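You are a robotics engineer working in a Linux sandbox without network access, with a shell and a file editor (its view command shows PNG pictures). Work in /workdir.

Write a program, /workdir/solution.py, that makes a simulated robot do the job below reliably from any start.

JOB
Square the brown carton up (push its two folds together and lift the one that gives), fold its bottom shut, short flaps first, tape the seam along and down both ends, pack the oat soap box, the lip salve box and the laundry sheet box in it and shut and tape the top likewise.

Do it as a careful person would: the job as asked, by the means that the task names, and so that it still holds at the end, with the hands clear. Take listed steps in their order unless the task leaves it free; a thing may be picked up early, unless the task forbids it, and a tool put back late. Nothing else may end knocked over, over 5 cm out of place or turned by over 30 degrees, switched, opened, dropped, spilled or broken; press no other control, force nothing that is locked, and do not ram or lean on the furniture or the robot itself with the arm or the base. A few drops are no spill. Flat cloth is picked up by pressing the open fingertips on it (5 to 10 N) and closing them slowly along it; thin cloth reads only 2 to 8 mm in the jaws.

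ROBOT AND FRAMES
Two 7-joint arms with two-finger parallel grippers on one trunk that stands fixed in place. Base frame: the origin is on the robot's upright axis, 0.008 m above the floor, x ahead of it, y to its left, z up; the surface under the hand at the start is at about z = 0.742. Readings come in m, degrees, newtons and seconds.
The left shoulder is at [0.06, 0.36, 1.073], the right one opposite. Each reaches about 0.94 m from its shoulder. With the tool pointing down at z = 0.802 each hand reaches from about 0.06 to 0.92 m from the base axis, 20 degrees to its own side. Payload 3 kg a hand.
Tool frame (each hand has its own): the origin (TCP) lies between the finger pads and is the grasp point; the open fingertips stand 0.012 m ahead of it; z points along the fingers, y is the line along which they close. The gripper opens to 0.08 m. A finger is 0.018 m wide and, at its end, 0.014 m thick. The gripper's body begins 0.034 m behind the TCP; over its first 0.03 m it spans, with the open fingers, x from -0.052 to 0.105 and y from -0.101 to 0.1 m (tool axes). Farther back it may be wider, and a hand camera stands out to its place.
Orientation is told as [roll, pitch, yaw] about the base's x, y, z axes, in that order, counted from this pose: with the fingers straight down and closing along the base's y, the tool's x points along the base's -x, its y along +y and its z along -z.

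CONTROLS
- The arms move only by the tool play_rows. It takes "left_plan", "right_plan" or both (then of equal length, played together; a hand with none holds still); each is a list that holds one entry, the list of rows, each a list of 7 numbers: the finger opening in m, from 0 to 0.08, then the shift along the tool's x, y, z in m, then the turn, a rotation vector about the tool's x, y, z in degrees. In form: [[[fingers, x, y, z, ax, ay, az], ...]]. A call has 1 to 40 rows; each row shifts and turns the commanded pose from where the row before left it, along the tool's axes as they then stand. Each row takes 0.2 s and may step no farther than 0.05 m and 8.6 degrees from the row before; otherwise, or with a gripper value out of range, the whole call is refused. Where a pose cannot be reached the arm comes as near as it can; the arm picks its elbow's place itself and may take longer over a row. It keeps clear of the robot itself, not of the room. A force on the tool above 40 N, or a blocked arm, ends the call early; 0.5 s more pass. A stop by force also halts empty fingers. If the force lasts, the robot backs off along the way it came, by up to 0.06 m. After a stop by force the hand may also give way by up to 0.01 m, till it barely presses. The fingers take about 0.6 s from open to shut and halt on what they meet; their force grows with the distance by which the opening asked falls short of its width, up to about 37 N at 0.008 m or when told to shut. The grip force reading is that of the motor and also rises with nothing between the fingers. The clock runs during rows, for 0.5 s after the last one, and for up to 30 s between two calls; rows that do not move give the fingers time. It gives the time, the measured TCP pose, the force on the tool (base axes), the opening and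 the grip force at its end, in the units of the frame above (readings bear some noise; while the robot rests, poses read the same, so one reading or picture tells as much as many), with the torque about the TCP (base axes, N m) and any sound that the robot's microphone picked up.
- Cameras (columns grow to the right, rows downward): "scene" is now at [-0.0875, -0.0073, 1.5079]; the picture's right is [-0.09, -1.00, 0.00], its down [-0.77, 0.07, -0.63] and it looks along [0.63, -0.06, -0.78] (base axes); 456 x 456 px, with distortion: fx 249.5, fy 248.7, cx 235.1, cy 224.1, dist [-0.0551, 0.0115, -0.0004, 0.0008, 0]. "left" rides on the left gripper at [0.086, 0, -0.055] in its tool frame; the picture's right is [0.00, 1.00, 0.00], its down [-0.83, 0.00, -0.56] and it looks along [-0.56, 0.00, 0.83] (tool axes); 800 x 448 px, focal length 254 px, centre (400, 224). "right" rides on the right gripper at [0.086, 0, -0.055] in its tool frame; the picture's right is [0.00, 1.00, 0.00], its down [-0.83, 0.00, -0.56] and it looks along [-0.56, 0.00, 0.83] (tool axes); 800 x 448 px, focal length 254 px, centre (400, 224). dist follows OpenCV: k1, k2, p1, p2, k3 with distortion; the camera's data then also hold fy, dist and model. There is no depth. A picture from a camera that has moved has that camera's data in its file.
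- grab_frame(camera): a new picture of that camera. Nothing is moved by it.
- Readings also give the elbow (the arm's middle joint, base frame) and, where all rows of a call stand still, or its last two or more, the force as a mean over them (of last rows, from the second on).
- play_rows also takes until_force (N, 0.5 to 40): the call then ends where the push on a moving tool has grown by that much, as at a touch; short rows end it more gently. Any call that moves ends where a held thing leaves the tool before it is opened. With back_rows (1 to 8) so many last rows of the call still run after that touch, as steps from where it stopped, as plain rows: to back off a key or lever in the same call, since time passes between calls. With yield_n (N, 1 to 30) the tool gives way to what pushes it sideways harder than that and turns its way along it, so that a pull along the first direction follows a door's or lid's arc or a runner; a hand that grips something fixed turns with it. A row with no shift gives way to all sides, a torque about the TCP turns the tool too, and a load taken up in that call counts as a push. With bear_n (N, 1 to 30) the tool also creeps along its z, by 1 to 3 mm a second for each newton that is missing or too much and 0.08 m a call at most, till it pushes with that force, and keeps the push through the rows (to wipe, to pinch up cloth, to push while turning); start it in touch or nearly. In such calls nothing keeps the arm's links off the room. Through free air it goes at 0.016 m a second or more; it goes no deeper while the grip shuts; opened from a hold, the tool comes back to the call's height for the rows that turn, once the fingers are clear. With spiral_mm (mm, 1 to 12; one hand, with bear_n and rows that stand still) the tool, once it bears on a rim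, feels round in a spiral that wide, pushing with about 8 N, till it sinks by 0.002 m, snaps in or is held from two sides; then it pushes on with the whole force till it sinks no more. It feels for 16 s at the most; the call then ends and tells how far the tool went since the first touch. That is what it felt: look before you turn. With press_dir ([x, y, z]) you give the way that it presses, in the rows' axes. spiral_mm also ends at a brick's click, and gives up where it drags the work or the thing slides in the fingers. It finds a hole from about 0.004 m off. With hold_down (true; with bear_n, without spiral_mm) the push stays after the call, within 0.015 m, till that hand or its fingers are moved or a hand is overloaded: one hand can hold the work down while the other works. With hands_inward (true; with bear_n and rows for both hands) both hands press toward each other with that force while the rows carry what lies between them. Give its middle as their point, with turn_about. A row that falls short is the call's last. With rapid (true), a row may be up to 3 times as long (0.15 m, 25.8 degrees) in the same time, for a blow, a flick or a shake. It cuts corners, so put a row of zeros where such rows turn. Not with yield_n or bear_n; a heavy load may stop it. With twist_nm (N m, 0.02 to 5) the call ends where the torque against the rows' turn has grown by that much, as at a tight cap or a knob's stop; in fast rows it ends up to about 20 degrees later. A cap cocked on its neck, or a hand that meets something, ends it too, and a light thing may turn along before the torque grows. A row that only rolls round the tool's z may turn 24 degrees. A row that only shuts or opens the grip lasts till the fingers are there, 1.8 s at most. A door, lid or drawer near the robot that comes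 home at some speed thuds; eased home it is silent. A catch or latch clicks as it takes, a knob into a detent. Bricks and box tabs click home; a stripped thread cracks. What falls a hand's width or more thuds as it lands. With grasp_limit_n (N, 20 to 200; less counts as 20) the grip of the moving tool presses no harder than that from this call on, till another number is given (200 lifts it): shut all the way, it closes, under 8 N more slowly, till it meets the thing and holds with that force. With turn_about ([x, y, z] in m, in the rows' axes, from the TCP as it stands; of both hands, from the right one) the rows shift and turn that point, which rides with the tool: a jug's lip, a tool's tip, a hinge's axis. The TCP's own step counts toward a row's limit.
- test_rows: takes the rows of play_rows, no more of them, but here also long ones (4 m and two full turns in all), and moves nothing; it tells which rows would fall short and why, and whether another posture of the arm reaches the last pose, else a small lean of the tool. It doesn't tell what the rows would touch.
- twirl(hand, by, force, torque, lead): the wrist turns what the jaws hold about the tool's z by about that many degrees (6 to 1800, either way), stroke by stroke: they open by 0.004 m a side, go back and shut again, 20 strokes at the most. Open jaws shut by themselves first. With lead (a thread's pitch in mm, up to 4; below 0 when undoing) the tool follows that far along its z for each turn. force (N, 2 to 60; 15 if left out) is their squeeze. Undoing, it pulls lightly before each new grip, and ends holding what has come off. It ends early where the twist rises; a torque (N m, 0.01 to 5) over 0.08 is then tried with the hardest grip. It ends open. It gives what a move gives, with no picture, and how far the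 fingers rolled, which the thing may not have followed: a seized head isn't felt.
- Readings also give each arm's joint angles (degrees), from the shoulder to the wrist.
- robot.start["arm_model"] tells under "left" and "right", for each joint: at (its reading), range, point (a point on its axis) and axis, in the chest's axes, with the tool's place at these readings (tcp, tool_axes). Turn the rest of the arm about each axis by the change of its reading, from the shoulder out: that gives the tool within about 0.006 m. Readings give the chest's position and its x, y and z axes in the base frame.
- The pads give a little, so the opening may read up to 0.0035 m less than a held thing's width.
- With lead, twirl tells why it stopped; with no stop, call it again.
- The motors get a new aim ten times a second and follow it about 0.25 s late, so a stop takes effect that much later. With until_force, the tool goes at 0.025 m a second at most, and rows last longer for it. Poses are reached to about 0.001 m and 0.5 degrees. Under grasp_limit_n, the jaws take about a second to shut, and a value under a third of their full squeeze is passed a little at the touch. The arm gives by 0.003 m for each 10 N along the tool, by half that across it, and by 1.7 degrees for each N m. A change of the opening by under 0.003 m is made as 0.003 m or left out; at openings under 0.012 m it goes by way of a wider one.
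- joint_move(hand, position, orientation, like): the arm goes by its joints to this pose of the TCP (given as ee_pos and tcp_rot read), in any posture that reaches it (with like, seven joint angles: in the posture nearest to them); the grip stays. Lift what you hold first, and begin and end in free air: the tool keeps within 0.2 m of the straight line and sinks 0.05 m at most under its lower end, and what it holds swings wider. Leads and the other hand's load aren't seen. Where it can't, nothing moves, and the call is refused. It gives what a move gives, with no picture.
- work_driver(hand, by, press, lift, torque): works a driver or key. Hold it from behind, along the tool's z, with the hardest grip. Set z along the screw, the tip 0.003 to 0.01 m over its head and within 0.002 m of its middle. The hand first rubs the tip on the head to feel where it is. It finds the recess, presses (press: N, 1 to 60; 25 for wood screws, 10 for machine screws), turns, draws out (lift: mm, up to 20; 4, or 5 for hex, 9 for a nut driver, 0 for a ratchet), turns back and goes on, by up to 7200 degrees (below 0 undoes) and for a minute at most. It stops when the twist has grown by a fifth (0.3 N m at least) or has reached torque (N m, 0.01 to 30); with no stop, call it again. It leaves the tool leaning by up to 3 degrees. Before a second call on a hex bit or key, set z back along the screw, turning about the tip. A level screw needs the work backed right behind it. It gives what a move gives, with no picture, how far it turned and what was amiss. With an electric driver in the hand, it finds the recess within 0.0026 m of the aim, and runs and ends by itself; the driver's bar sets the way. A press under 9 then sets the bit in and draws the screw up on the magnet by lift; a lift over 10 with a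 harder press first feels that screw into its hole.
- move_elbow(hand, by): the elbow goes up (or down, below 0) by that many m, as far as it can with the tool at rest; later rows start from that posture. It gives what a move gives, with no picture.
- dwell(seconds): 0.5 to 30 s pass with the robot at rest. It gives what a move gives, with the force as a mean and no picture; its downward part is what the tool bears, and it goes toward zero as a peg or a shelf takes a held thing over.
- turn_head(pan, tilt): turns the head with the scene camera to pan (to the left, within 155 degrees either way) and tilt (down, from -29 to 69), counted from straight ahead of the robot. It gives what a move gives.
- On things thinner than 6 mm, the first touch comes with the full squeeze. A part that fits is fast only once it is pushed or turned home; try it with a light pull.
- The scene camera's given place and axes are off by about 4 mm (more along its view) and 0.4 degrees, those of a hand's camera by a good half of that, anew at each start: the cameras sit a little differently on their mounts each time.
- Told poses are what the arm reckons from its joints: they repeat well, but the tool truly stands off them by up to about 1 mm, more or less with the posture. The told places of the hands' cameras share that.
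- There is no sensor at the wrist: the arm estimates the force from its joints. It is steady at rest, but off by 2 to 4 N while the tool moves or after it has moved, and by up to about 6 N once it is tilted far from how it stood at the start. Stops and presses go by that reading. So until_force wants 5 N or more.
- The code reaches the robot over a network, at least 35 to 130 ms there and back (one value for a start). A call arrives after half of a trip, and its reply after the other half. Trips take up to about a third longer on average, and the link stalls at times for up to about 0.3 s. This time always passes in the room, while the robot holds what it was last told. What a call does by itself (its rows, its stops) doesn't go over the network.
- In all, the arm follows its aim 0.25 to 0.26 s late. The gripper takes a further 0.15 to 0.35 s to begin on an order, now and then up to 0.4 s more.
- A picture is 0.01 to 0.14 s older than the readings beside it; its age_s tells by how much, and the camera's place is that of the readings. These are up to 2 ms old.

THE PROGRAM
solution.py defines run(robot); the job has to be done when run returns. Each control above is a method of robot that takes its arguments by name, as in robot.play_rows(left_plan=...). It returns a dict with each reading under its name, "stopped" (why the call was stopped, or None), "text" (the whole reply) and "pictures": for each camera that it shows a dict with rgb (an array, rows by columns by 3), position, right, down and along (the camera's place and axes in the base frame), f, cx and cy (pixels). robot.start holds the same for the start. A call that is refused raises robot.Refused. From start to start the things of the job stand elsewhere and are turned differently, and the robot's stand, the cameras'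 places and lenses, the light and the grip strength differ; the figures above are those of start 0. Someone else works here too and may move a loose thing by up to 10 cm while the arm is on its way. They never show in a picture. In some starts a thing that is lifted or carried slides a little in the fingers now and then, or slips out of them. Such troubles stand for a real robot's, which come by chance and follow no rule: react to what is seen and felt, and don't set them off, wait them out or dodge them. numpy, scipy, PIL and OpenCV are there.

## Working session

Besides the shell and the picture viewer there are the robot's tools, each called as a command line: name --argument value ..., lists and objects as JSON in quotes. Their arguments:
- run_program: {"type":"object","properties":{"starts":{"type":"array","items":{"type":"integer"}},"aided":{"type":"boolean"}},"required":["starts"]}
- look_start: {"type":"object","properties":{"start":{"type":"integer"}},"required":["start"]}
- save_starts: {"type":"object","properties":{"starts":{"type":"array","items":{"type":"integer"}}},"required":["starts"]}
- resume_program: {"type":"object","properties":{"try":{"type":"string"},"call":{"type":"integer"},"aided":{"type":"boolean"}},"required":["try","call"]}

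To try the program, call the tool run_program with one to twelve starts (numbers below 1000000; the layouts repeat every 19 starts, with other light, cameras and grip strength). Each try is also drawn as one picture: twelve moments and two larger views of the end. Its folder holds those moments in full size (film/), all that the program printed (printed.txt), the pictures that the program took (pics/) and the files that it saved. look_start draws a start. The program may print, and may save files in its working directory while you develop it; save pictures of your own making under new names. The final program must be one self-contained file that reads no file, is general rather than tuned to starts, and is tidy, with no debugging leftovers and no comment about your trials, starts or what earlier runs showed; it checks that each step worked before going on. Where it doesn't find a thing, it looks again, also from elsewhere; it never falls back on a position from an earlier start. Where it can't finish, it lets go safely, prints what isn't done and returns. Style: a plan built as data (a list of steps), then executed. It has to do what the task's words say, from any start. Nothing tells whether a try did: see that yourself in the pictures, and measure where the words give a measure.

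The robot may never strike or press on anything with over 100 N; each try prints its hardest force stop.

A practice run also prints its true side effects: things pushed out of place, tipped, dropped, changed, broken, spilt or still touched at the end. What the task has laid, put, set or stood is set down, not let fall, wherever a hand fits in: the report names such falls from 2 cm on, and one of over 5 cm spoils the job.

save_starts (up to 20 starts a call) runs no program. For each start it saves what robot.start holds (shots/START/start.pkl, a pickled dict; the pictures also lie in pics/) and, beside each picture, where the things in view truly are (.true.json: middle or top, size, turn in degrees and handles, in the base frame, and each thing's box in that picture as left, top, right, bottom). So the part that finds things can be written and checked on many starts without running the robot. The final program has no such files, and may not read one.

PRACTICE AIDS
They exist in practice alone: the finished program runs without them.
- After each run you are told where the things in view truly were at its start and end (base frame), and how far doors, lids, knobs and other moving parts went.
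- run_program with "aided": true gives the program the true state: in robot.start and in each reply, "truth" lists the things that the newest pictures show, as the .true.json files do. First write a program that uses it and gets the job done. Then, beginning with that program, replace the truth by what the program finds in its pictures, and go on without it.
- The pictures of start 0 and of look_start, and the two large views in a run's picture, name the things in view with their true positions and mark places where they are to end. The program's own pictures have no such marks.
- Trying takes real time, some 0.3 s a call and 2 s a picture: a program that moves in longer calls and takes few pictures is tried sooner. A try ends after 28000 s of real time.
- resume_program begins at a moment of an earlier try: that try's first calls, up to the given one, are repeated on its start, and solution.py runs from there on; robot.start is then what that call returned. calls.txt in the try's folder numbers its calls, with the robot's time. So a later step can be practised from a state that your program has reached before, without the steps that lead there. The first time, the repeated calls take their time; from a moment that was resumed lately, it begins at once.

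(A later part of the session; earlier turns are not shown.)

```bash
cd /workdir && cat src/e_plan.py
```

```text
# ---------------------------------------------------------------- choosing places and ways

ENOUGH = 15  # a margin, in degrees at the joints, beyond which more is no better; room is scaled to match
WORK_DEPTH = 0.4  # the work keeps to this strip along the table's near edge
SWEET_SPOT = np.array([0.61, -0.13, 0.75])  # where the two arms work together most easily


def choose(options, margins, favour=0):
    """The first option whose least margin is enough, else the best one; `favour` is granted to the very first."""
    queue = [(-ENOUGH, rank, iter(margins(option)), option) for rank, option in enumerate(options)]
    while True:
        bound, rank, rest, option = heappop(queue)
        margin = next(rest, None)
        if margin is None:
            return option
        heappush(queue, (max(bound, -margin - favour * (rank == 0)), rank, rest, option))


class Room:
    """Tells the margins of moves: to the things on the table, to its edge and to the ends of the arms' reach."""

    def __init__(self, models, edge, shapes):
        self.models, self.edge = models, edge
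        self.things = np.vstack([*shapes, [[shoulder, *np.diag([0.13, 0.13, 0.3])] for shoulder in SHOULDER.values()]])
        self.points = points_of(self.things, *edge_points(self.things, 0.015)[:2])

    def gap(self, shape):
        corners = (CORNERS @ shape).reshape(-1, 3)
        ways = (within(shape, self.points), within(self.things, corners))
        inside = WORK_DEPTH - (corners - self.edge.foot) @ (self.edge.ahead - 0.45 * UP)
        return min(inside.min(), *((np.abs(local) - half).max(-1).min() for local, half in ways))

    def footing(self, carton, overhang=0.0):
        bulk = carton.bulk()
        behind = ((CORNERS @ bulk - self.edge.foot) @ self.edge.ahead).min()
        return ENOUGH * min(self.gap(bulk), behind + overhang) / 0.01

    def margins(self, moves):
        """A move is a path for one hand, or for both in step."""
        for move in moves:
            yield ENOUGH * min(self.gap(hand_shape(pose)) for path in move.values() for pose in path) / 0.006
        for move in moves:
            postures = {}
            for hand, path in move.items():
                postures[hand], margin = self.models[hand].follow(path)
                yield margin
            if len(move) == 2:
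                yield ENOUGH * arm_gap(self.models, postures) / 0.03


def squaring(carton):
    cradled = [{"left": stop_pose(carton, corner, 0), "right": cradle_pose(carton, corner, 0)} for corner in (22, 60, 88)]
    return [together([fold_poses(carton, corner, press) for corner, press in ((2, -0.012), (20, 0), (70, 0))]),
            together(cradled), {"right": [cradle_pose(carton, 133, 0)]}]
def standing(carton, spot, stages=None):
    path = stand_up_path(carton, spot)
    return [{"left": [path[0].backed(0.05), *path[1::3], path[-1]][:stages]}]


def folding(carton):
    spread = -80 if carton.stance == "upright" else -25
    return [together([short_flap_poses(carton, (angle, angle)) for angle in (0, 90, 147)]),
            together([long_flap_poses(carton, spread, 0.08), long_flap_poses(carton, 95, 0.045)])]


def taping(carton):
    stroke = [(END + 0.03, -0.05, 80), (END, 0.012, 80), (0.06, 0.01, 80), (-0.02, 0.01, 66), (-END, 0.01, 45),
              (-END - 0.015, -0.04, 30)]
    poses = [roller_pose(carton, *station) for station in stroke]
    return [{"right": poses[:3], "left": [straddle_pose(carton, 0)]},
            {"right": poses[2:], "left": [steady_pose(carton, 0, lean) for lean in (28, 28, PAD_LEAN, PAD_LEAN)]}]


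def rolling(carton):
    rolls = [roll_poses(carton, 0.18, 0, roll) for roll in sweep(0, 180, 45)]
    return [together([roll_poses(carton, 0.102, -0.02, 0), *rolls,
                      roll_poses(carton, 0.078, 0, 180), roll_poses(carton, 0.078, -0.02, 180)])]


def filling(carton):
    box = Box(carton.foot, carton.heading, (0, 0, 0.03))
    return [together([long_flap_poses(carton, angle, 0.056, -1) for angle in (10, -105)]),
            {"left": [box_pose(box, -1).moved(0.17 * UP), box_pose(box, -1)]}]


def slide_way(carton, before, heading, after, step):
    """Straight, turning and straight again: both at once would let the carton drift between the hands."""
    pivot = carton.point(ahead=before)
    turning = [replace(carton, foot=pivot, heading=angle) for angle in sweep(carton.heading, heading, step)]
    return [carton, *turning, replace(turning[-1], foot=turning[-1].point(ahead=after))]


def plan_drag(room, carton):
    """The flat carton's way to where it leaves both hands room within their reach; none where it lies well."""
    def margins(way):
        if way:
            yield room.footing(way[0], 0.06) + 8
            yield room.footing(way[1], 0.06)
            yield from room.margins([{"right": [drag_pose(place, 0) for place in (carton, *way)]}])
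        squared = replace((carton, *way)[-1], corner=90)
        yield room.footing(squared.varied(np.append(-0.04 * squared.right, np.zeros(6))), 0.06)
        yield from room.margins(squaring(squared) + standing(squared, squared, 3))

    def placed(right, ahead, angle):
        heading = carton.heading + angle
        return replace(carton, heading=heading, foot=carton.point(HALF_WIDTH + right, ahead) + HALF_WIDTH * level(heading + 90))

    steps = np.arange(-0.15, 0.16, 0.025)
    changes = sorted(product(steps, steps, range(-24, 25, 12)), key=lambda change: norm(np.multiply(change, [1, 1, 0.006])))
    ways = [(placed(0, ahead, angle / 2), placed(right, ahead, angle)) for right, ahead, angle in changes[1:]]
    return choose([(), *ways], margins, favour=4)


def plan_spot(room, carton):
    """Where to stand the squared carton up."""
    def margins(spot):
        yield room.footing(spot) / 2
        yield from room.margins(standing(carton, spot))
        yield from (max(margin, 8) for margin in room.margins(folding(spot)))  # it can still be slid on

    sideways = (SWEET_SPOT - room.edge.foot) @ room.edge.right + np.arange(-0.18, 0.19, 0.03)
    spots = [Carton(room.edge.point(right, ahead), heading, "inverted")
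             for heading, ahead, right in product((70, 60, 80, 50, 90), np.arange(0.14, 0.23, 0.02), sideways)]
    return choose(sorted(spots, key=lambda spot: norm((spot.foot - SWEET_SPOT)[:2])), margins)


def plan_slide(room, carton, chores):
    """The shortest slide to a place that suits the chores; none where its present place does."""
    def margins(slide):
        way = slide_way(carton, *slide, 25) if slide else [carton]
        yield room.footing(way[-1])
        for place in way[1:-1]:
            yield room.footing(place, 0.01) + 6
        moves = [move for chore in chores for move in chore(way[-1])]
        yield from room.margins(moves + [together([slide_poses(place, -0.02) for place in way])] * bool(slide))

    steps = np.arange(-0.16, 0.17, 0.04)
    slides = sorted(product(steps, range(50, 135, 10), steps),
                    key=lambda slide: abs(slide[0]) + abs(slide[2]) + 0.002 * abs(slide[1] - carton.heading))
    return choose([(), *slides], margins, favour=4)
```

```bash
cd /workdir && cat src/f_steps.py
```

```text
# ---------------------------------------------------------------- the steps

VIEW_SIDE = {"left": 120, "right": 280}
TAB = 0.051  # so far below the lid the roller presses the tape onto the end walls


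class Job:
    """What is known of the work, and the steps that do it."""

    def __init__(self, robot):
        self.arms = Arms(robot)
        self.eyes = Eyes(self.arms)
        self.table = SWEET_SPOT[2]
        self.carton = self.gun = self.gun_home = self.tray = self.edge = None
        self.forms = []  # what else the carton may look like after the move under way
        self.boxes = {}
        self.views = {}
        self.pile = CARD
        self.carrying = ()

    # -- getting about and looking

    def room(self):
        shapes = [thing.shape() for thing in (self.tray, self.gun, *self.boxes.values())]
        return Room(self.arms.model, self.edge, [*shapes, self.gun.nose()])

    def rest_pose(self, hand):
        return Pose(np.array([0.44, 0.27 if hand == "left" else -0.5, self.table + 0.36]), FINGERS_DOWN, 0.08)

    def travel(self, goals):
        tall = self.carton is None or any(form.stance == "inverted" for form in (self.carton, *self.forms))
        self.arms.travel(goals, self.table + (0.33 if tall else 0.27))

    def rest(self, *hands):
        self.travel({hand: self.rest_pose(hand) for hand in hands or HANDS})

    def viewpoint(self, hand, target, swing, rise):
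        height = self.table + 0.39 + 0.7 * (target[2] - self.table) + rise
        poses = [view_pose(target, VIEW_SIDE[hand] + swing - back, distance, height)
                 for distance in np.arange(0.23, 0.5, 0.05) for back in ((0, -20) if hand == "left" else (0, 20, 40))]
        return choose(poses, lambda pose: [self.arms.model[hand].margin([pose])])

    def look(self, name, find, target, hands=HANDS):
        """Lifts the hands to look at `target`, from one side after another, till `find` succeeds."""
        for swing, rise in ((0, 0), (-35, 0.05), (30, -0.03)):
            self.travel({hand: self.viewpoint(hand, target, swing, rise) for hand in hands})
            views = self.eyes.views(*hands)
            self.views.update(zip(hands, views))
            if found := find(views):
                return found
        raise Trouble(f"the {name} is not to be seen")

    def look_at_carton(self, hands=HANDS, **expected):
        self.carton = replace(self.carton, **expected)
        guesses = [self.carton, *self.forms]
        self.carton = self.look("carton", lambda views: best_fit(views, [find_carton(views, guess, 0.25) for guess in guesses]),
                                guesses[-1].middle_point(), hands)
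        self.forms = []
        return self.carton

    def approach_carton(self, poses):
        """Goes to the poses before a touch, and makes sure that nobody has moved the carton meanwhile."""
        carton, goals = self.carton, {hand: poses.get(hand, self.rest_pose(hand)) for hand in HANDS}
        self.travel(goals)
        if not still_there(self.eyes.views(*HANDS), carton):
            if not self.look_at_carton().near(carton):
                raise Trouble("the carton has been moved")
            self.travel(goals)

    def hover(self, name, hand, thing, find, grip_pose):
        """Brings a hand over a thing, and follows that till it is seen where it was expected."""
        for _ in range(5):
            self.travel({hand: grip_pose(thing).moved(0.1 * UP).opened(0.08)})
            seen = find(self.eyes.views(hand), thing, 0.16)
            if seen and seen.near(thing):
                return seen
            thing = seen or self.look(name, lambda views: find(views, thing, 0.45), thing.foot, (hand,))
        raise Trouble(f"the {name} does not stay in its place")

    def holds_something(self):
        return self.carrying == HANDS or any(self.arms.opening(hand) > 0.0008 for hand in self.carrying)

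    def let_go(self):
        """Sets down what is being carried, and takes both hands out of the way."""
        arms = self.arms

        def set_down():
            if self.carrying == ("right",):
                self.put_gun_back()
            elif self.holds_something() and arms.shift({hand: -0.3 * UP for hand in self.carrying}, step=0.004, until_force=8):
                self.carrying = ()

        def release():
            arms.move({hand: arms.pose(hand).opened(min(0.08, arms.opening(hand) + 0.015)) for hand in HANDS})
            arms.move({hand: arms.aim[hand].backed(0.03) for hand in HANDS}, step=0.01)

        with suppress(Trouble, arms.robot.Refused):
            set_down()
        if self.holds_something():
            raise Trouble("what is in the hand could not be set down")
        self.carrying = ()
        for move in (release, partial(self.rest, "right"), partial(self.rest, "left"), self.rest):
            with suppress(Trouble, arms.robot.Refused):
                move()

    def recover(self):
        self.let_go()
        if self.tray:
            self.look_at_carton()

    # -- finding the things

    def seek(self, name, find, target, hands=HANDS):
        """Tries the last pictures first."""
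        return find([self.views[hand] for hand in hands]) or self.look(name, find, target, hands)

    def find_work(self):
        self.rest()
        self.views = dict(zip(HANDS, self.eyes.views(*HANDS)))
        flat = Carton(SWEET_SPOT, 0.0, "lying", FLAT)
        carton = self.carton = self.seek("carton", lambda views: find_carton(views, flat, 0.45, 0.02), SWEET_SPOT)
        self.table = carton.foot[2]

    def find_neighbours(self):
        carton = self.carton
        self.edge = self.seek("table's edge", lambda views: find_table_edge(views, carton), carton.point(ahead=-0.15))
        gun = Gun(carton.point(0.42), carton.heading)
        self.gun = self.seek("tape gun", lambda views: find_gun(views, gun, 0.5), gun.foot, ("right",))
        for name, make in BOXES.items():
            box = Box(carton.foot + [0, 0.33, TRAY_FLOOR], 0.0, *make)
            self.boxes[name] = self.seek(name, lambda views: find_box(views, box, 0.35), box.foot, ("left",))
        feet = np.array([box.foot for box in self.boxes.values()])
        self.tray = Box(feet.mean(0) - TRAY_FLOOR * UP, azimuth(feet[-1] - feet[0]), TRAY_SIZE)

    def feel_table(self):
        """Takes the table's height from a touch on the flat carton."""
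        arms, carton = self.arms, self.carton
        self.approach_carton({"right": drag_pose(carton, -0.1)})
        arms.move({"right": drag_pose(carton, -0.018)}, step=0.02)
        for _ in range(3):
            touched = arms.move({"right": drag_pose(carton, 0.012)}, step=0.0015, until_force=8)
            height = arms.pose("right").place[2] - 0.012 - FLAT_TOP
            if touched and abs(height - self.table) < 0.008:
                self.table, self.carton = height, replace(carton, foot=np.append(carton.foot[:2], height))
                return
        raise Trouble("the table is not felt where it was seen")

    # -- opening the carton

    def make_room(self):
        arms = self.arms
        for _ in range(3):
            way = plan_drag(self.room(), self.carton)
            if not way:
                break
            if norm(arms.aim["right"].place - drag_pose(self.carton, 0).place) > 0.02:
                self.approach_carton({"right": drag_pose(self.carton, -0.03)})
            arms.move({"right": drag_pose(self.carton, 0.005)}, step=0.003)
            arms.move({"right": [drag_pose(place, 0.005) for place in way]}, step=0.008, angle=3)
            if self.look_at_carton(foot=way[-1].foot, heading=way[-1].heading).near(way[-1]):
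                break

    def touch_table(self, hand):
        """Lowers the fingertips onto the table; tells how much higher than reckoned this arm finds it."""
        arms, start = self.arms, self.arms.aim[hand]
        if not arms.shift({hand: -0.02 * UP}, step=0.0015, until_force=6):
            raise Trouble("the table is not felt where it was seen")
        lowest = (CORNERS @ hand_shape(arms.pose(hand)))[..., 2].min()
        arms.move({hand: start})
        return (lowest - self.table) * UP

    def open_up(self):
        """Pushes the two folds together and lifts the right one; the carton springs half way back."""
        arms = self.arms
        if self.carton.corner < 10:
            self.make_room()
            self.look_at_carton()
        carton = self.carton
        if carton.corner > 15:
            return
        beside = fold_poses(carton, carton.corner, -0.01)
        self.approach_carton({hand: beside[hand].moved(0.07 * UP) for hand in HANDS})
        arms.move({hand: beside[hand].moved(0.005 * UP) for hand in HANDS}, step=0.01)
        errors = {hand: self.touch_table(hand) for hand in HANDS}

        def path(corners, presses):
            return together([{hand: pose.moved(errors[hand]) for hand, pose in fold_poses(carton, corner, np.interp(corner, *presses)).items()}
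                             for corner in corners])

        self.forms = [replace(carton, corner=25)]
        arms.move(path([carton.corner], ([0], [-0.01])), step=0.002)
        arms.move(path(sweep(carton.corner, 70, 2), ([6, 20, 35], [0.01, 0.005, 0.003])), step=0.004)
        arms.wait(3)
        arms.move({"right": path(sweep(67, 16, 3), ([16, 36], [-0.012, 0]))["right"]})
        if self.look_at_carton().corner < 15:
            raise Trouble("the fold has slipped off the fingers")

    def square_up(self):
        """Held well past square, the creases give, so that it springs back no farther than square."""
        arms, carton = self.arms, self.carton

        def cradle(corner):
            return cradle_pose(carton, corner, np.interp(corner, [68, 82, 105, 130], [-0.003, 0.008, 0.008, 0.001]))

        first = min(carton.corner, 75)
        beside = {"left": stop_pose(carton, first, -0.012), "right": cradle_pose(carton, first, -0.005).moved(0.015 * carton.right)}
        self.approach_carton({hand: beside[hand].moved(0.06 * UP) for hand in HANDS})
        self.forms = [replace(carton, corner=corner) for corner in (45, 65, 88)]
        arms.move(beside, step=0.008)
        arms.move(together([{"left": stop_pose(carton, corner, 0.001), "right": cradle(corner)} for corner in sweep(first, 88, 2)]), step=0.006)
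        left = arms.aim["left"]
        arms.move({"left": [left.moved(0.02 * UP - 0.03 * carton.right), left.moved(0.2 * UP - 0.15 * carton.right)]}, step=0.02)
        arms.move({"right": [cradle(corner) for corner in sweep(90, 134, 2)]})
        arms.wait(10)
        arms.move({"right": [cradle_pose(carton, corner, np.interp(corner, [90, 120], [-0.004, 0])) for corner in sweep(131, 80, 3)]})
        if abs(self.look_at_carton().corner - 90) > 12:
            raise Trouble("the carton does not stay square")

    def stand_up(self):
        arms, carton = self.arms, self.carton
        if carton.stance == "inverted":
            return
        spot = plan_spot(self.room(), carton)
        grip, *path = stand_up_path(carton, spot)
        self.approach_carton({"left": grip.backed(0.05).opened(0.05)})
        arms.move({"left": grip.opened(0.05)}, step=0.015)
        arms.grip("left", 0.0)
        if not arms.holds("left", CARD):
            raise Trouble("the flap is not between the fingers")
        self.carrying, self.forms = ("left",), [spot]
        arms.move({"left": path}, step=0.015)
        self.carrying = ()
        arms.grip("left", 0.04)
        if self.look_at_carton().stance != "inverted":
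            raise Trouble("the carton has fallen back")

    def place_for(self, chores):
        """Slides the carton between the hands to where there is room and reach for what comes next."""
        arms = self.arms
        for _ in range(2):
            carton = self.carton
            slide = plan_slide(self.room(), carton, chores)
            if not slide:
                break
            way = slide_way(carton, *slide, 4)
            self.approach_carton(slide_poses(carton, -0.022))
            arms.move(together([slide_poses(place, 0.001) for place in way]), step=0.006)
            arms.move(slide_poses(way[-1], -0.022), step=0.006)
            if self.look_at_carton(foot=way[-1].foot, heading=way[-1].heading).near(way[-1]):
                break

    def turn_over(self):
        """Either way up its outline is much the same: the tape tells which way up it stands."""
        arms, carton = self.arms, replace(self.carton, stance="inverted", flaps=SHUT)

        def bottom_up():
            return taped_share(self.views.values(), replace(self.carton, stance="inverted")) > 0.6

        if bottom_up():
            self.carton, first, last = carton, carton.lid - 0.078, 0.078
            self.approach_carton(roll_poses(carton, first, -0.02, 0))
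            arms.move(roll_poses(carton, first, 0.007, 0), step=0.004)
            self.carrying = HANDS
            arms.move(together([roll_poses(carton, 0.18, 0.007, roll) for roll in sweep(0, 180, 6)]), step=0.01)
            arms.move(roll_poses(carton, last + 0.012, 0.007, 180), step=0.01)
            arms.move(roll_poses(carton, last, 0.007, 180), step=0.004)
            self.carrying = ()
            arms.move(roll_poses(carton, last, -0.02, 180), step=0.004)
        self.look_at_carton(stance="upright", flaps=UNFOLDED)
        if bottom_up():
            raise Trouble("the carton has not turned with the hand")

    # -- the flaps

    def fold_short_flaps(self):
        """Bends them well past shut, so that they stay level by themselves: else the long ones jam on them."""
        arms, bends = self.arms, np.array([151.0, 151.0])
        for _ in range(3):
            carton = self.carton
            first = np.interp(carton.flaps[:2], [-30, 0, 15, 90], [-30, 0, 0, 70])
            self.approach_carton(short_flap_poses(carton, first, 0.02))
            self.carton = replace(carton, flaps=(88, 88, *carton.flaps[2:]), corner=90)
            arms.move(together([short_flap_poses(carton, angles) for angles in np.linspace(first, bends, 21)]), step=0.008)
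            arms.wait(15)
            arms.move(together([short_flap_poses(carton, angles) for angles in np.linspace(bends, 70, 9)]), step=0.01)
            rest = np.array(self.look_at_carton().flaps[:2])
            if rest.min() > 82:
                return
            bends = np.clip(bends + (90 - rest) * 0.8, 130, 160)
        raise Trouble("the short flaps do not stay down")

    def fold_long_flaps(self):
        arms, carton = self.arms, self.carton
        first = min(carton.flaps[2:]) - 25
        self.approach_carton(long_flap_poses(carton, first, 0.1))
        self.carton = replace(carton, flaps=(*carton.flaps[:2], 48, 48))
        arms.move(together([long_flap_poses(carton, angle, np.interp(angle, [-50, 0, 45, 90], [0.06, 0.055, 0.055, 0.045]))
                            for angle in sweep(first, 98, 6)]), step=0.008)
        arms.wait(5)
        arms.move(together([long_flap_poses(carton, angle, 0.045) for angle in sweep(98, 40, 10)]), step=0.01)
        if min(self.look_at_carton().flaps[2:]) < 30:
            raise Trouble("the long flaps spring open")

    def spread_long_flaps(self):
        arms, carton = self.arms, self.carton
        self.approach_carton({hand: pose.moved(0.05 * UP) for hand, pose in long_flap_poses(carton, 10, 0.056, -1).items()})
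        self.carton = replace(carton, flaps=(0, 0, -60, -60))
        arms.move(together([long_flap_poses(carton, angle, 0.056, -1) for angle in sweep(10, -105, 6)]), step=0.008)
        arms.wait(5)
        arms.move(together([long_flap_poses(carton, angle, 0.056, -1) for angle in sweep(-105, -35, 10)]), step=0.01)
        if max(self.look_at_carton().flaps[2:]) > -40:
            raise Trouble("the long flaps spring back over the opening")

    # -- packing

    def pack(self, name):
        arms, hand = self.arms, "left"
        wide = self.boxes[name].size[1] + 0.016

        def easiest_grip(box, height=0.07):
            return choose([box_pose(box, side) for side in sorted((-1, 1), key=lambda side: side * box.ahead[0])],
                          lambda pose: [arms.model[hand].margin([pose, pose.moved(height * UP)])])

        self.rest("right")
        box = self.boxes[name] = self.hover(name, hand, self.boxes[name], find_box, easiest_grip)
        grip = easiest_grip(box)
        arms.move({hand: [grip.moved(0.03 * UP).opened(wide), grip.opened(wide)]}, step=0.01)
        arms.grip(hand, 0.0, grasp_limit_n=20)
        if not arms.holds(hand, box.size[1]):
            raise Trouble(f"the {name} is not between the fingers")
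        self.carrying = (hand,)
        packed = replace(box, foot=self.carton.point(up=self.pile), heading=self.carton.heading)
        goal = easiest_grip(packed, 0.2 - self.pile)
        arms.carry(hand, goal.moved((0.17 - self.pile) * UP), self.table + 0.25)
        arms.move({hand: goal.moved(0.02 * UP)}, step=0.012)
        arms.move({hand: goal.moved(-0.002 * UP)}, step=0.003, until_force=7)
        self.carrying = ()
        arms.grip(hand, wide)
        arms.move({hand: goal.moved((0.17 - self.pile) * UP).opened(wide)}, step=0.02)
        self.look_at_carton()
        if not find_box(self.views.values(), packed, 0.05):
            raise Trouble(f"the {name} is not in the carton")
        self.pile += box.size[2]
        del self.boxes[name]

    # -- taping

    def tape(self):
        self.hold_flaps()
        self.take_gun()
        ripped = self.lay_tape()
        self.put_gun_back()
        self.look_at_carton()
        if not (ripped[0] and ripped[-1] and np.mean(ripped) > 0.8) or taped_share(self.views.values(), self.carton) < 0.8:
            raise Trouble("the tape does not hold all along")

    def hold_flaps(self):
        """The left hand presses the long flaps shut; that may shift the carton."""
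        carton = self.carton
        self.approach_carton({"left": straddle_pose(carton, -0.08)})
        self.arms.move({"left": straddle_pose(carton, 0.010)}, step=0.006)
        shut = replace(carton, flaps=SHUT)
        self.carton = find_carton(self.eyes.views(*HANDS), shut, 0.05) or self.look_at_carton(("right",), flaps=SHUT)
        self.forms = [replace(self.carton, flaps=carton.flaps)]

    def take_gun(self):
        arms = self.arms
        self.gun = self.hover("tape gun", "right", self.gun, find_gun, gun_grip_pose)
        self.gun_home = self.gun_home or self.gun
        grip = gun_grip_pose(self.gun)
        arms.move({"right": [grip.moved(0.04 * UP).opened(0.06), grip.opened(0.06)]}, step=0.01)
        arms.grip("right", 0.0)
        if not arms.holds("right", HANDLE_WIDTH):
            raise Trouble("the tape gun is not between the fingers")
        self.carrying = ("right",)
        arms.shift({"right": 0.1 * UP}, step=0.02)

    def press_tape(self, stations, normal, depth, at_ease):
        """Rolls along one face, pressing harder where no tape is heard to come off the roll; tells where it was."""
        arms, carton, (out, up) = self.arms, self.carton, normal
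        enough, ripped = 11 if up else 8, []
        for along, height, pitch in stations:
            while True:
                rise = ROLLER_RADIUS - depth
                arms.move({"right": roller_pose(carton, along + out * rise, height + up * rise, pitch)}, step=0.005)
                push = (arms.force("right") - at_ease) @ (out * carton.right + up * UP)
                if arms.heard("rip") or push > enough or depth > 0.018:
                    break
                depth += 0.0015
            depth -= 0.0003 * max(0.0, push - enough - 2)
            ripped.append(arms.heard("rip"))
        return ripped

    def lay_tape(self):
        """Up the far end, along the seam and down the near end, where tipping the gun cuts the tape."""
        arms, carton = self.arms, self.carton
        seam = [(along, 0, np.interp(along, [-END, 0.04], [45, 80])) for along in np.linspace(0.1, -0.109, 12)]
        arms.carry("right", roller_pose(carton, END + 0.03, -TAB, 80), carton.foot[2] + carton.lid + 0.21)
        find_slip(self.eyes.views("right"), arms.pose("right"))
        arms.move({"right": roller_pose(carton, END + 0.02, -TAB, 80)})
        at_ease = arms.force("right")
        ripped = self.press_tape([(END, -down, 80) for down in (TAB, 0.031, 0.012)], (1, 0), 0.005, at_ease)
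        arms.move({"right": [roller_pose(carton, END + 0.01 * cos(angle), 0.01 * sin(angle), 80) for angle in sweep(0, 90, 30)]}, step=0.005)
        ripped += self.press_tape(seam[:3], (0, 1), 0.005, at_ease)
        self.change_hold()
        ripped += self.press_tape(seam[3:], (0, 1), 0.005, at_ease)
        arms.move({"left": steady_pose(carton, 0.010, PAD_LEAN)}, angle=4)
        arms.move({"right": [roller_pose(carton, -END - out, height, pitch) for out, height, pitch in
                             ((0.010, 0.008, 40), (0.018, 0.002, 35), (0.019, -0.01, 30))]}, step=0.005)
        ripped += self.press_tape([(-END, -0.01, 30), (-END, -0.027, 31), (-END, -TAB, 36)], (-1, 0), 0.002, arms.force("right"))
        for pitch in range(42, 60, 4):
            arms.move({"right": roller_pose(carton, -END - 0.01, -TAB, pitch)}, step=0.01)
            if arms.heard("snap"):
                break
        arms.shift({"right": -0.05 * carton.right}, step=0.01)
        return ripped

    def change_hold(self):
        """Takes the left hand off the seam, round to the side."""
        arms, carton = self.arms, self.carton
        arms.move({"left": straddle_pose(carton, -0.04)}, step=0.01)
        arms.shift({"left": 0.16 * carton.ahead})
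        arms.carry("left", steady_pose(carton, -0.04, 28).moved(0.1 * carton.ahead), 0)
        arms.move({"left": [steady_pose(carton, -0.02, 28), steady_pose(carton, 0.008, 28)]}, step=0.01)

    def put_gun_back(self):
        arms, carton = self.arms, self.carton
        grip = gun_grip_pose(self.gun_home)
        height = carton.foot[2] + carton.lid + 0.23
        arms.move({"right": raised("right", arms.aim["right"], height)}, step=0.02)
        arms.shift({"left": 0.05 * UP}, step=0.01)
        arms.shift({"left": 0.12 * carton.ahead})
        self.rest("left")
        if not arms.holds("right", HANDLE_WIDTH):
            raise Trouble("the tape gun has slipped out of the fingers")
        arms.carry("right", grip.moved(0.05 * UP), height)
        arms.move({"right": grip}, step=0.004)
        arms.grip("right", 0.06)
        self.carrying, self.gun, self.gun_home = (), self.gun_home, None


# ---------------------------------------------------------------- the plan

class Step(NamedTuple):
    name: str
    action: Callable
    chores: tuple = ()  # the carton is first slid to a place that suits these


PLAN = [Step("find the flat carton", Job.find_work),
        Step("feel how high the table is", Job.feel_table),
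        Step("find the table's edge, the tape gun and the boxes", Job.find_neighbours),
        Step("push the carton's folds together and lift one", Job.open_up),
        Step("square the carton up", Job.square_up),
        Step("stand the carton bottom up", Job.stand_up),
        Step("fold the bottom's short flaps", Job.fold_short_flaps, (folding,)),
        Step("fold the bottom's long flaps", Job.fold_long_flaps, (folding,)),
        Step("tape the bottom's seam along and down both ends", Job.tape, (taping,)),
        Step("turn the carton over", Job.turn_over, (rolling,)),
        Step("spread the top's long flaps", Job.spread_long_flaps, (filling, folding)),
        *[Step(f"pack the {name}", partial(Job.pack, name=name)) for name in BOXES],
        Step("fold the top's short flaps", Job.fold_short_flaps),
        Step("fold the top's long flaps", Job.fold_long_flaps),
        Step("tape the top's seam along and down both ends", Job.tape, (taping,)),
        Step("take the hands away", Job.rest)]
ATTEMPTS = 4


def run(robot):
    job = Job(robot)
    for index, step in enumerate(PLAN):
        for attempt in range(ATTEMPTS):
            try:
                if attempt:
                    job.recover()
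                if step.chores:
                    job.place_for(step.chores)
                step.action(job)
                break
            except (Trouble, robot.Refused) as trouble:
                print(f"Could not {step.name}: {trouble}")
        else:
            with suppress(Trouble):
                job.let_go()
            print("Not done:", "; ".join(left.name for left in PLAN[index:]))
            return
```

```bash
cd /workdir && cat mk.py && cat dev/harness.py 2>/dev/null; ls dev | head -100; cat sm.py; cat lg.sh
```

```text
import sys,pickle,base64,glob
# mk.py mode [first last [run]]
mode=sys.argv[1]; first=int(sys.argv[2]) if len(sys.argv)>2 else 0; last=int(sys.argv[3]) if len(sys.argv)>3 else 99
R=lambda f:open('/workdir/'+f).read()
st='';call=0
if first:
    d=glob.glob('/workdir/runs/%s*'%sys.argv[4])[0]; b=open(d+'/state%02d.pkl'%first,'rb').read(); st=base64.b64encode(b).decode(); call=pickle.loads(b)['call']; print('resume',d.split('/')[-1],call)
import os
call=int(os.environ.get('CALL',call))
head='\nRETRY,FIRST,LAST,CALL0,STATE=%s,%d,%d,%d,%r\n'%(os.environ.get('RETRY','0'),first,last,call,st)
if mode=='truth': s=R('src/a_base.py')+R('src/b_arms.py')+R('src/c_things.py')+R('dev/truth_eyes.py')+R('src/f_steps.py')+head+R('dev/dbg.py')+R('dev/run_truth.py')
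else:
    s=''.join(open(f).read() for f in sorted(glob.glob('/workdir/src/*.py')))
    if mode=='dev': s+=head+R('dev/dbg.py')+(R(os.environ['X']) if 'X' in os.environ else '')+R('dev/run_dev.py')
open('/workdir/solution.py','w').write(s); compile(s,'solution.py','exec')
cal.py
common.py
crop.py
db.pkl
dbg.py
draw.py
e1.py
e10.py
e11.py
e12.py
e13.py
e14.py
e15.py
e16.py
e17.py
e18.py
e19.py
e2.py
e20.py
e21.py
e22.py
e23.py
e24.py
e25.py
e26.py
e27.py
e28.py
e29.py
e3.py
e30.py
e31.py
e32.py
e33.py
e34.py
e35.py
e4.py
e5.py
e6.py
e7.py
e8.py
e9.py
gap.py
kin.py
lay.py
lib0.py
off.py
off2.py
old_steps.py
reach.pkl
run_dev.py
run_truth.py
see.py
st.py
tab.py
top.py
tr.py
truth_eyes.py
tweak.py
vis.py
x1.py
x2.py
x3.py
import sys,glob,re
for a in sys.argv[1:]:
  for d in sorted(glob.glob('/workdir/runs/%s*'%a)):
    out=[]; st='?'
    try: L=open(d+'/log.txt').read().split('\n')
    except FileNotFoundError: print('==',d[14:],open(d+'/printed.txt').read()[:700]); continue
    for l in L:
        if l.startswith('STEP'): st=l.split()[1]
        elif l.startswith('   SEE'):
            w=l.split(); m=re.search(r'err (\S+)/(\S+)(?: c(\S+) f(\S+))?',l); tag='s%s#%s %s%s'%(st,w[1],w[2],'0' if w[3]=='r0' else '')
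            if 'NONE' in l:
                if st!='2' and all('NONE' in x for x in L if x.startswith('   SEE %s %s'%(w[1],w[2]))) and tag+' NONE' not in out: out.append(tag+' NONE')
            elif m and l==max((x for x in L if x.startswith('   SEE %s %s'%(w[1],w[2])) and 'NONE' not in x),key=lambda x:x==l if w[2]=='box' else sum(map(float,x.split(' q')[-1].split(',')))):
                e=max(abs(float(x)) for x in m[1].split(',')[:2]); f=max(abs(float(x)) for x in (m[4] or '0').split(','))
                if e>4 or abs(float(m[2]))>(4 if w[2]=='box' else 1.5) or (w[3]!='r0' and (f>6 or abs(float(m[3] or 0))>4)): out.append(tag+' '+m[0][4:])
        elif l.startswith('   CHOSE'):
            m=re.search(r'm(-?\d+)#\d+ (\d+)s',l)
            if int(m[1])<11 or int(m[2])>15: out.append('s%s chose %s'%(st,m[0]))
        elif l.startswith('   table') and st=='2':
            m=re.search(r'table (\S+) .* true (\S+)',l)
            if m and abs(float(m[1])-float(m[2]))>0.0015: out.append(l.strip())
        elif re.match(r' \d+ t',l):
            F=[float(x) for f in re.findall(r'F (\S+)',l) for x in f.split(',')]; x=re.sub(r'.*q [-0-9,]*| \d+ t\d+','',l).strip(); x=re.sub(r'heard: (rip|snap|, )*$','',x)
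            if 'as was asked' in x: x=''
            if x or (F and max(map(abs,F))>27): out.append('s%s#%s F%.0f %s'%(st,l.split()[0],max(map(abs,F),default=0),x.replace("hand out of reach, approached as far as the arm can","short").replace("the force on the tool passed its limit at","")[:75]))
        elif l.startswith(('TROUBLE','END','CRASH','NOTE','PRINT Not')): out.append(l[:20 if l.startswith("PRINT") else 130])
    print("==",d[14:]," | ".join(out[:14]+out[14:][-1:]))
    if any(l.startswith('CRASH') for l in L): print('\n'.join(L[-7:]))
#!/bin/bash
# lg.sh run first last
D=$(ls -d runs/${1}* | tail -1); [ -d runs/$1 ] && D=runs/$1
awk -v a=${2:-0} -v b=${3:-9999} '/^ [0-9]/{c=$1} /^   SEE/{c=$2} c>=a&&c<=b' $D/log.txt | { [ -n "$Q" ] && cat || sed 's/ q [-0-9,]*//g'; } | sed 's/the force on the tool//; s/heard: //; s/^ *//' | cut -c1-200
```

```bash
cd /workdir && cat dev/dbg.py dev/run_dev.py; cat dev/see.py
```

```text
# ======================================================= development harness
import pickle, base64, traceback, time as _time
np.set_printoptions(precision=4, suppress=True, linewidth=200)
T = {}; CALL = [CALL0]; JOB = [None]; LASTPIC = {}
def log(*a): open('log.txt', 'a').write(' '.join(str(x) for x in a) + '\n')
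print = lambda *a: log('PRINT', *a)
def fm(v, k=1): return ','.join('%.0f' % (x * k) for x in v)
def show(c):
    s = '(%s) %.1f' % (fm(c.foot, 1000), c.heading)
    return s + (' %s c%.1f f%s' % (c.stance[:3], c.corner, fm(c.flaps)) if isinstance(c, Carton) else '')
def zt(): return T.get('toiletries tray', T.get('red tape gun'))['foot_top_z'][0]
def true_gun():
    g = T['red tape gun']; p = np.array(g['handles'][0]) + 0.056 * level(g['yaw']); p[2] = zt(); return Gun(p, g['yaw'])
def true_box(n):
    g = T[n]; p = np.array(g['centre']); p[2] = g['foot_top_z'][0]; return Box(p, g['yaw'], *BOXES[n])
def true_carton(guess):
    N = lambda n: T.get('brown carton ' + n); f = np.array(T['brown carton']['centre']); b = np.array(N('back wall')['centre']); l = np.array(N('left wall')['centre'])
    th = N('left wall')['now']; u = unit((np.array(N('back wall')['pivot']) - np.array(N('left wall')['pivot'])) * [1, 1, 0])
    if T['brown carton']['tilt'] < 45:
        f[2] = zt(); return Carton(f, azimuth(u) + 90, 'lying', th)
    M = (f + b) / 2; st = 'inverted' if M[2] - zt() > 0.09 else 'upright'; mz = M[2]; M[2] = zt()
    c = Carton(M, wrap(azimuth(u) + 90, guess.heading, 180), st); w = unit(b - f); w = w * np.sign(w @ c.ahead)
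    fl = list(guess.flaps)
    for n, t in T.items():
        if n.endswith('flap') and t['pivot'][2] > mz and t['_call'] > CALL[0] - 3:
            d = np.array(t['pivot']) - M; fl[int(np.argmax([-d @ c.right, d @ c.right, -d @ c.ahead, d @ c.ahead]))] = t['now']
    return replace(c, corner=90 - abs(th - 90) * np.sign(w @ c.right), flaps=tuple(fl))
def dump_view(guess, true, **kw):
    pickle.dump(dict(guess=guess.__dict__, true=true.__dict__, pics=dict(LASTPIC), T=T, reading={k: v for k, v in JOB[0].arms.reading.items() if k not in ('pictures', 'truth')}, **kw), open('view%03d.pkl' % CALL[0], 'wb'))
def note(o):
    tr = o.get('truth')
    if tr:
        for t in (tr.get('things', []) if isinstance(tr, dict) else tr): T[t['name']] = dict(t, _call=CALL[0])
class Spy:
    def __init__(s, robot):
        s.r = robot; s.start = dict(robot.start); s.Refused = robot.Refused; note(s.start)
        if STATE: s.start.setdefault('arm_model', STATE['arm_model'])
    def __getattr__(s, name):
        def call(**kw):
            CALL[0] += 1
            try: o = getattr(s.r, name)(**kw)
            except s.Refused as e: CALL[0] -= 1; log('NOTE refused', CALL[0], name, kw.get('hand', ''), str(e)[:200]); raise
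            if name == 'grab_frame': note(o); LASTPIC[kw['camera']] = CALL[0]
            elif 'left_ee_pos' in o:
                hs = [h for h in HANDS if h + '_plan' in kw or kw.get('hand') == h or np.abs(o[h + '_wrist_force']).max() > 6]
                extra = [l[:150] for l in o['text'].split('\n') if not l.startswith(('time', 'left_', 'right_', 'chest', 'head', 'stops so', 'left joints', 'right joints'))]
                log(' %d t%.0f' % (CALL[0], o['time']), *['| %s %s F %s w%.1f q %s' % (h[0], fm(o[h + '_ee_pos'], 1000), fm(o[h + '_wrist_force']), o[h + '_width'] * 1000, fm(o[h + '_joint angles'])) for h in hs], *extra)
            return o
        return call
def enc(v):
    if isinstance(v, Thing): return ('@', type(v).__name__, {k: ('%', tuple(x)) if isinstance(x, Colour) else x for k, x in v.__dict__.items()})
    if isinstance(v, dict): return {k: enc(x) for k, x in v.items()}
    if type(v).__name__ == 'Room': return ('#', v.__dict__)
    return v
def dec(v):
    if isinstance(v, tuple) and len(v) and isinstance(v[0], str):
        if v[0] == '@': return globals()[v[1]](**dec(v[2]))
        if v[0] == '%': return Colour(*v[1])
        if v[0] == '#': r = Room.__new__(Room); r.__dict__.update(v[1]); return r
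    if isinstance(v, dict): return {k: dec(x) for k, x in v.items()}
    return v
STATE = pickle.loads(base64.b64decode(STATE)) if STATE else None
def err(a, t, per=360):
    if a is None: return 'NONE'
    s = '%s/%.1f' % (fm(a.foot - t.foot, 1000), wrap(a.heading - t.heading, 0, per))
    return s + (' c%.0f f%s' % (a.corner - t.corner, fm(np.subtract(a.flaps, t.flaps))) if isinstance(a, Carton) else '')
def spied(name, find):
    def call(views, thing, *a):
        t0 = _time.time(); found = find(views, thing, *a); t = None
        try: t = {'carton': lambda: true_carton(thing), 'gun': true_gun, 'box': lambda: true_box(next(n for n in BOXES if BOXES[n][1] == thing.colour))}[name]()
        except Exception: pass
        if name == 'carton' and T.get('brown carton', {}).get('_call', -9) < CALL[0] - 2: t = None
        q = 'q%.2f,%.2f' % (contrast(views, found), edge_support(views, found).mean()) if found else ''
        log('   SEE', CALL[0], name, 'r%s' % (a[:1] or '?'), *(('true', show(t), 'err', err(found, t, 180 if name == 'box' else 360)) if t else (show(found) if found else 'NONE',)), q)
        pickle.dump(dict(name=name, guess=enc(thing), true=t and enc(t), found=found and enc(found), args=a, views=[(v.tag, v.place, v.axes, v.hands) for v in views]), open('see%03d_%s%d.pkl' % (CALL[0], name, len(SEES)), 'wb')); SEES.append(1)
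        return found
    return call
SEES = []
_fs = find_slip
def find_slip(views, hand):
    r = _fs(views, hand)
    pickle.dump(dict(name='slip', hand=tuple(hand), T=T.get('red tape gun'), views=[(v.tag, v.place, v.axes, v.hands) for v in views]), open('see%03d_slip.pkl' % CALL[0], 'wb'))
    if r is not None: log('NOTE slip', fm((r.place - hand.place) @ hand.axes, 1000), '%.1f' % turn_between(hand.axes, r.axes)[1])
    return r
find_carton, find_gun, find_box = spied('carton', find_carton), spied('gun', find_gun), spied('box', find_box)
_st = still_there
still_there = lambda views, carton: spied('carton', lambda v, c, r: c if _st(v, c) else None)(views, carton, 0)
_vi = View.__init__
def _view_init(s, picture, hands): _vi(s, picture, hands); s.tag = CALL[0]; s.hands = hands
View.__init__ = _view_init
_ts = taped_share
def taped_share(views, carton):
    r = _ts(views, carton); log('%s taped %.2f' % ('NOTE' if r < 1 else '  ', r)); return r
_pt = Job.press_tape
def _press(s, *a):
    r = _pt(s, *a); log('  ' if all(r) else 'NOTE', 'pressed', fm(r)); return r
Job.press_tape = _press
_choose = choose
def choose(options, margins, favour=0):
    t0 = _time.time(); o = _choose(options, margins, favour)
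    if len(options) > 100:
        v = list(margins(o)); log('   CHOSE', show(o) if isinstance(o, Thing) else [show(x) if isinstance(x, Thing) else round(float(x), 2) for x in o], 'm%.0f#%d %.0fs' % (min(v), np.argmin(v), _time.time() - t0))
    return o
_run = run; _Job = Job; _PLAN = list(PLAN)
def run(robot):
    global Job
    if STATE: T.update(STATE['T'])
    robot = Spy(robot); job = JOB[0] = _Job(robot); Job = lambda r: job
    if STATE:
        job.__dict__.update(dec(STATE['job'])); job.eyes.offsets = STATE['offsets']
    def wrapped(i, step):
        def call(job):
            if i not in BEGUN:
                BEGUN.add(i); pickle.dump(dict(call=CALL[0], T=T, offsets=job.eyes.offsets, arm_model=robot.start['arm_model'], job=enc({k: v for k, v in job.__dict__.items() if k not in ('arms', 'eyes', 'views', 'forms')})), open('state%02d.pkl' % i, 'wb'))
            if i > LAST: raise StopIteration
            log('STEP', i, step.name, 'call', CALL[0], 't%.0f' % job.arms.reading['time'])
            try:
                if step.chores: job.place_for(step.chores)
                step.action(job)
            except (Trouble, robot.Refused) as e:
                log('TROUBLE', i, '#%d' % CALL[0], *[f.name for f in traceback.extract_tb(e.__traceback__)[1:] if f.name not in ('move', 'call')], str(e)[:150])
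                for c in ('scene', 'left', 'right'): robot.grab_frame(camera=c)
                if not RETRY: raise StopIteration
                raise
            if i == 2: log('   table %.4f edge %s' % (job.table, show(job.edge)), 'true %.4f' % zt() if 'toiletries tray' in T else '')
        return Step(step.name, call)
    BEGUN = set(); PLAN[:] = [wrapped(i, s) for i, s in enumerate(_PLAN) if i >= FIRST]
    try: _run(robot); log('END t%.0f' % job.arms.reading['time'])
    except StopIteration: log('STOPPED')
    except Exception: log('CRASH', traceback.format_exc()[-900:])
_tt = _Job.touch_table
def _touch(s, hand):
    r = _tt(s, hand); log('%s touch %s %.1f' % ('NOTE' if abs(r[2]) > 0.002 else '  ', hand, 1000 * r[2])); return r
_Job.touch_table = _touch
for f in ('off2','tr','draw'): exec(open('/workdir/dev/%s.py'%f).read())
from vis import load
import os,re
def dec(v):
    if isinstance(v, tuple) and len(v) and isinstance(v[0], str):
        if v[0] == '@': return globals()[v[1]](**dec(v[2]))
        if v[0] == '%':
            return min([c for _,c in BOXES.values()],key=lambda c:abs(np.mean(c.hue)-np.mean(v[1][0])))
    if isinstance(v, dict): return {k: dec(x) for k, x in v.items()}
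    return v
def picfile(d,tag):
    P=sorted(glob.glob(d+'/pics/*.png'),key=lambda p:int(os.path.basename(p).split('_')[0])); C=[int(l.split()[0]) for l in open(d+'/calls.txt') if 'grab_frame' in l]
    if os.path.basename(d)<'046':
        L={int(l.split()[0]) for l in open(d+'/log.txt') if re.match(r' \d+ t',l)}; k=min(L)-1
        for n in range(min(L),tag+1): k+=n in L or k+1 in C
        tag=k if tag>min(L) else tag
    return dict(zip(C[::-1],P[::-1]))[tag]
def see(f):
    o=dec(pickle.load(open(f,'rb'))); V=[]
    for tag,place,axes,hands in o['views']:
        p=load(picfile(os.path.dirname(f),tag)); v=View(p,hands); v.place,v.axes,v.rgb=place,axes,p['rgb']; V.append(v)
    o['V']=V; return o
def sees(run,call='*',name='*'): return sorted(glob.glob('/workdir/runs/%s*/see%s_%s*.pkl'%(run,call if call=='*' else '%03d'%int(call),name)))
def refind(o): return globals()['find_'+o['name']](o['V'],o['guess'],*o['args'])
if __name__=='__main__' and os.path.basename(sys.argv[0])=='see.py':
    ims=[]; crop=os.environ.get('FULL') is None
    for a in sys.argv[1:]:
        o=see(sees(*a.split(':'))[0]); ims+=[draw(v,[t for t in (o['true'] or o['guess'],o['found']) if t],400 if crop else 330,crop) for v in o['V']]
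    sheet(ims,min(len(ims),4 if crop else 2))
```

```bash
cd /workdir && ./lg.sh 046_start47 215 262; ls runs | tail -8; ls runs/046_start47 | head -50
```

```text
SEE 215 carton r0 true (605,-239,751) 100.5 upr c92.1 f0,0,1,0 err -0,-1,0/-0.7 c1 f0,-0,-1,-0 q0.72,0.90
216 t471 | l 573,-112,813 F -1,4,-2 w80.0 | r 637,-286,814 F -2,-2,1 w80.0
217 t472 | l 567,-91,813 F 1,0,-1 w80.0 | r 644,-306,814 F -3,1,0 w80.0
218 t474 | l 566,-90,1021 F 1,1,-1 w80.0 | r 644,-307,1022 F -3,-0,0 w80.0
219 t476 | r 628,-331,1142 F -1,0,-1 w80.0
220 t477 | l 537,-81,1142 F 0,1,-1 w80.0
SEE 222 carton r0.25 true (607,-198,751) 109.9 upr c92.1 f0,0,1,0 err -0,-0,0/-0.3 c1 f0,-0,-1,-0 q0.75,0.92
223 t479 | r 626,-255,1022 F -1,-0,0 w80.0
224 t480 | l 586,-141,1022 F 1,-0,-1 w80.0
225 t482 | l 586,-141,970 F 1,0,-2 w70.1 | r 626,-254,971 F -2,-0,0 w70.1
SEE 227 carton r0 true (607,-198,751) 109.9 upr c92.1 f0,0,1,0 err -0,-0,0/-0.3 c1 f0,-0,-1,-0 q0.62,0.90
228 t488 | l 562,-73,857 F -1,0,4 w70.1 | r 652,-324,857 F -1,1,5 w69.8
229 t493
230 t497 | l 572,-101,918 F 0,0,-1 w70.1 | r 641,-295,919 F -0,-1,-1 w70.1
231 t498 | l 572,-102,1022 F 0,-1,-1 w70.1 | r 640,-296,1022 F -1,0,-0 w70.1
232 t500 | r 630,-331,1141 F -2,0,0 w70.1
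233 t501 | l 540,-82,1142 F 1,0,-0 w70.1
234 t503 | l 540,-82,1141 F 1,0,0 w80.0 | r 630,-330,1141 F -1,0,-0 w80.0
SEE 236 carton r0.25 true (606,-198,751) 109.7 upr c92.1 f0,0,-59,-60 err 0,-1,0/-0.3 c-0 f0,-0,0,-0 q0.74,0.83
STEP 11 pack the oat soap box call 236 t503
237 t507 | r 440,-500,1110 F 1,1,0 w80.0
238 t508 | l 635,39,1022 F 0,2,-1 w80.0
239 t510 | l 666,21,886 F 1,4,2 w80.0
SEE 240 box r0.16 true (670,23,755) -10.0 err 1,-1,0/-0.6 q0.52,0.97
241 t513 | l 666,22,786 F 0,1,-1 w71.0
242 t514 | l 667,23,786 F 1,0,-2 w53.3
243 t523 | l 605,-185,1002 F 0,0,-2 w53.3
244 t524 | l 608,-203,952 F 0,1,-3 w53.3
245 t527 | l 616,-202,886 F 0,2,1 w53.3 stopped in row 10 (left hand):  passed its limit at 49 N (the readings are from after the stop); the commanded pose is now the me
TROUBLE 11 #245 pack stopped in row 10 (left hand):  passed its limit at 49 N (the readings are from after the stop); the commanded pose is now the me
PRINT Could not pack the oat soap box: stopped in row 10 (left hand):  passed its limit at 49 N (the readings are from after the stop); the commanded pose is now the measured one
249 t528 | l 616,-203,885 F 1,0,1 w53.3 stopped in row 4 (left hand):  changed by as much as was asked; the commanded pose now lies on the row's line, as far along as th
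250 t530 | l 615,-203,884 F 1,0,-0 w68.5 | r 441,-498,1110 F -1,-0,0 w80.0
251 t531 | l 609,-195,913 F 1,0,-2 w68.5 | r 440,-499,1139 F -2,1,-1 w80.0
252 t532 | r 440,-500,1112 F -1,0,-0 w80.0
253 t534 | l 610,-194,1020 F -1,2,-0 w68.5
254 t539 | l 440,270,1111 F 0,1,-1 w68.5
255 t540 | l 440,270,1111 F 0,1,-1 w80.0
256 t543 | r 629,-331,1142 F -2,-0,-0 w80.0
257 t545 | l 538,-82,1142 F 1,2,-1 w80.0
SEE 259 carton r0.25 true (552,-252,751) 81.6 upr c92.1 f0,1,-58,-59 err -0,-1,0/-0.4 c1 f0,-1,2,-0 q0.63,0.80
STEP 11 pack the oat soap box call 259 t545
260 t550 | r 440,-500,1112 F -1,0,-0 w80.0
261 t551 | l 635,41,1021 F 2,0,-1 w80.0
262 t553 | l 666,23,884 F -0,0,-1 w80.0
045_start42
045_start43
046_start44
046_start45
046_start46
046_start47
046_start48
046_start49
calls.txt
film
film.png
log.txt
pics
printed.txt
see005_carton0.pkl
see010_carton1.pkl
see012_box3.pkl
see012_gun2.pkl
see014_box4.pkl
see014_box5.pkl
see014_box6.pkl
see021_carton7.pkl
see026_carton8.pkl
see033_carton9.pkl
see037_carton10.pkl
see042_carton11.pkl
see058_carton12.pkl
see058_carton13.pkl
see063_carton14.pkl
see075_carton15.pkl
see075_carton16.pkl
see075_carton17.pkl
see075_carton18.pkl
see080_carton19.pkl
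see090_carton20.pkl
see090_carton21.pkl
see095_carton22.pkl
see103_carton23.pkl
see108_carton24.pkl
see117_carton25.pkl
see122_carton26.pkl
see130_carton27.pkl
see135_carton28.pkl
see138_carton29.pkl
see141_gun30.pkl
see146_slip.pkl
see194_carton31.pkl
see194_carton32.pkl
see199_carton33.pkl
see210_carton34.pkl
see215_carton35.pkl
see222_carton36.pkl
see227_carton37.pkl
see236_carton38.pkl
see240_box39.pkl
see259_carton40.pkl
see263_box41.pkl
see266_box42.pkl
```

```bash
cd /workdir && ls runs/046_start47 | grep -v "^see\|^state"; cat runs/046_start47/printed.txt | head -20; sed -n 238,250p runs/046_start47/calls.txt | cut -c1-200; ls runs/046_start47/pics | tail -40 | tr '\n' ' '
```

```text
calls.txt
film
film.png
log.txt
pics
printed.txt
solution.py
238 508.4 s joint_move
239 509.8 s play_rows
240 509.9 s grab_frame
241 512.8 s play_rows
242 514.3 s play_rows
243 523.0 s play_rows
244 524.4 s play_rows
245 526.9 s play_rows
246 526.9 s grab_frame
247 527.0 s grab_frame
248 527.0 s grab_frame
249 528.3 s play_rows
250 529.6 s play_rows
314_left.json 314_left.png 315_right.json 315_right.png 322_left.json 322_left.png 323_right.json 323_right.png 327_left.json 327_left.png 330_left.json 330_left.png 332_left.json 332_left.png 334_left.json 334_left.png 335_scene.json 335_scene.png 336_left.json 336_left.png 337_right.json 337_right.png 344_left.json 344_left.png 345_right.json 345_right.png 349_left.json 349_left.png 352_left.json 352_left.png 354_left.json 354_left.png 356_left.json 356_left.png 357_scene.json 357_scene.png 358_left.json 358_left.png 359_right.json 359_right.png 
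```

```bash
cd /workdir && FULL=1 python3 dev/see.py 046_start47:236 046_start47:240 046_start47:263
```

```text
(no output)
```

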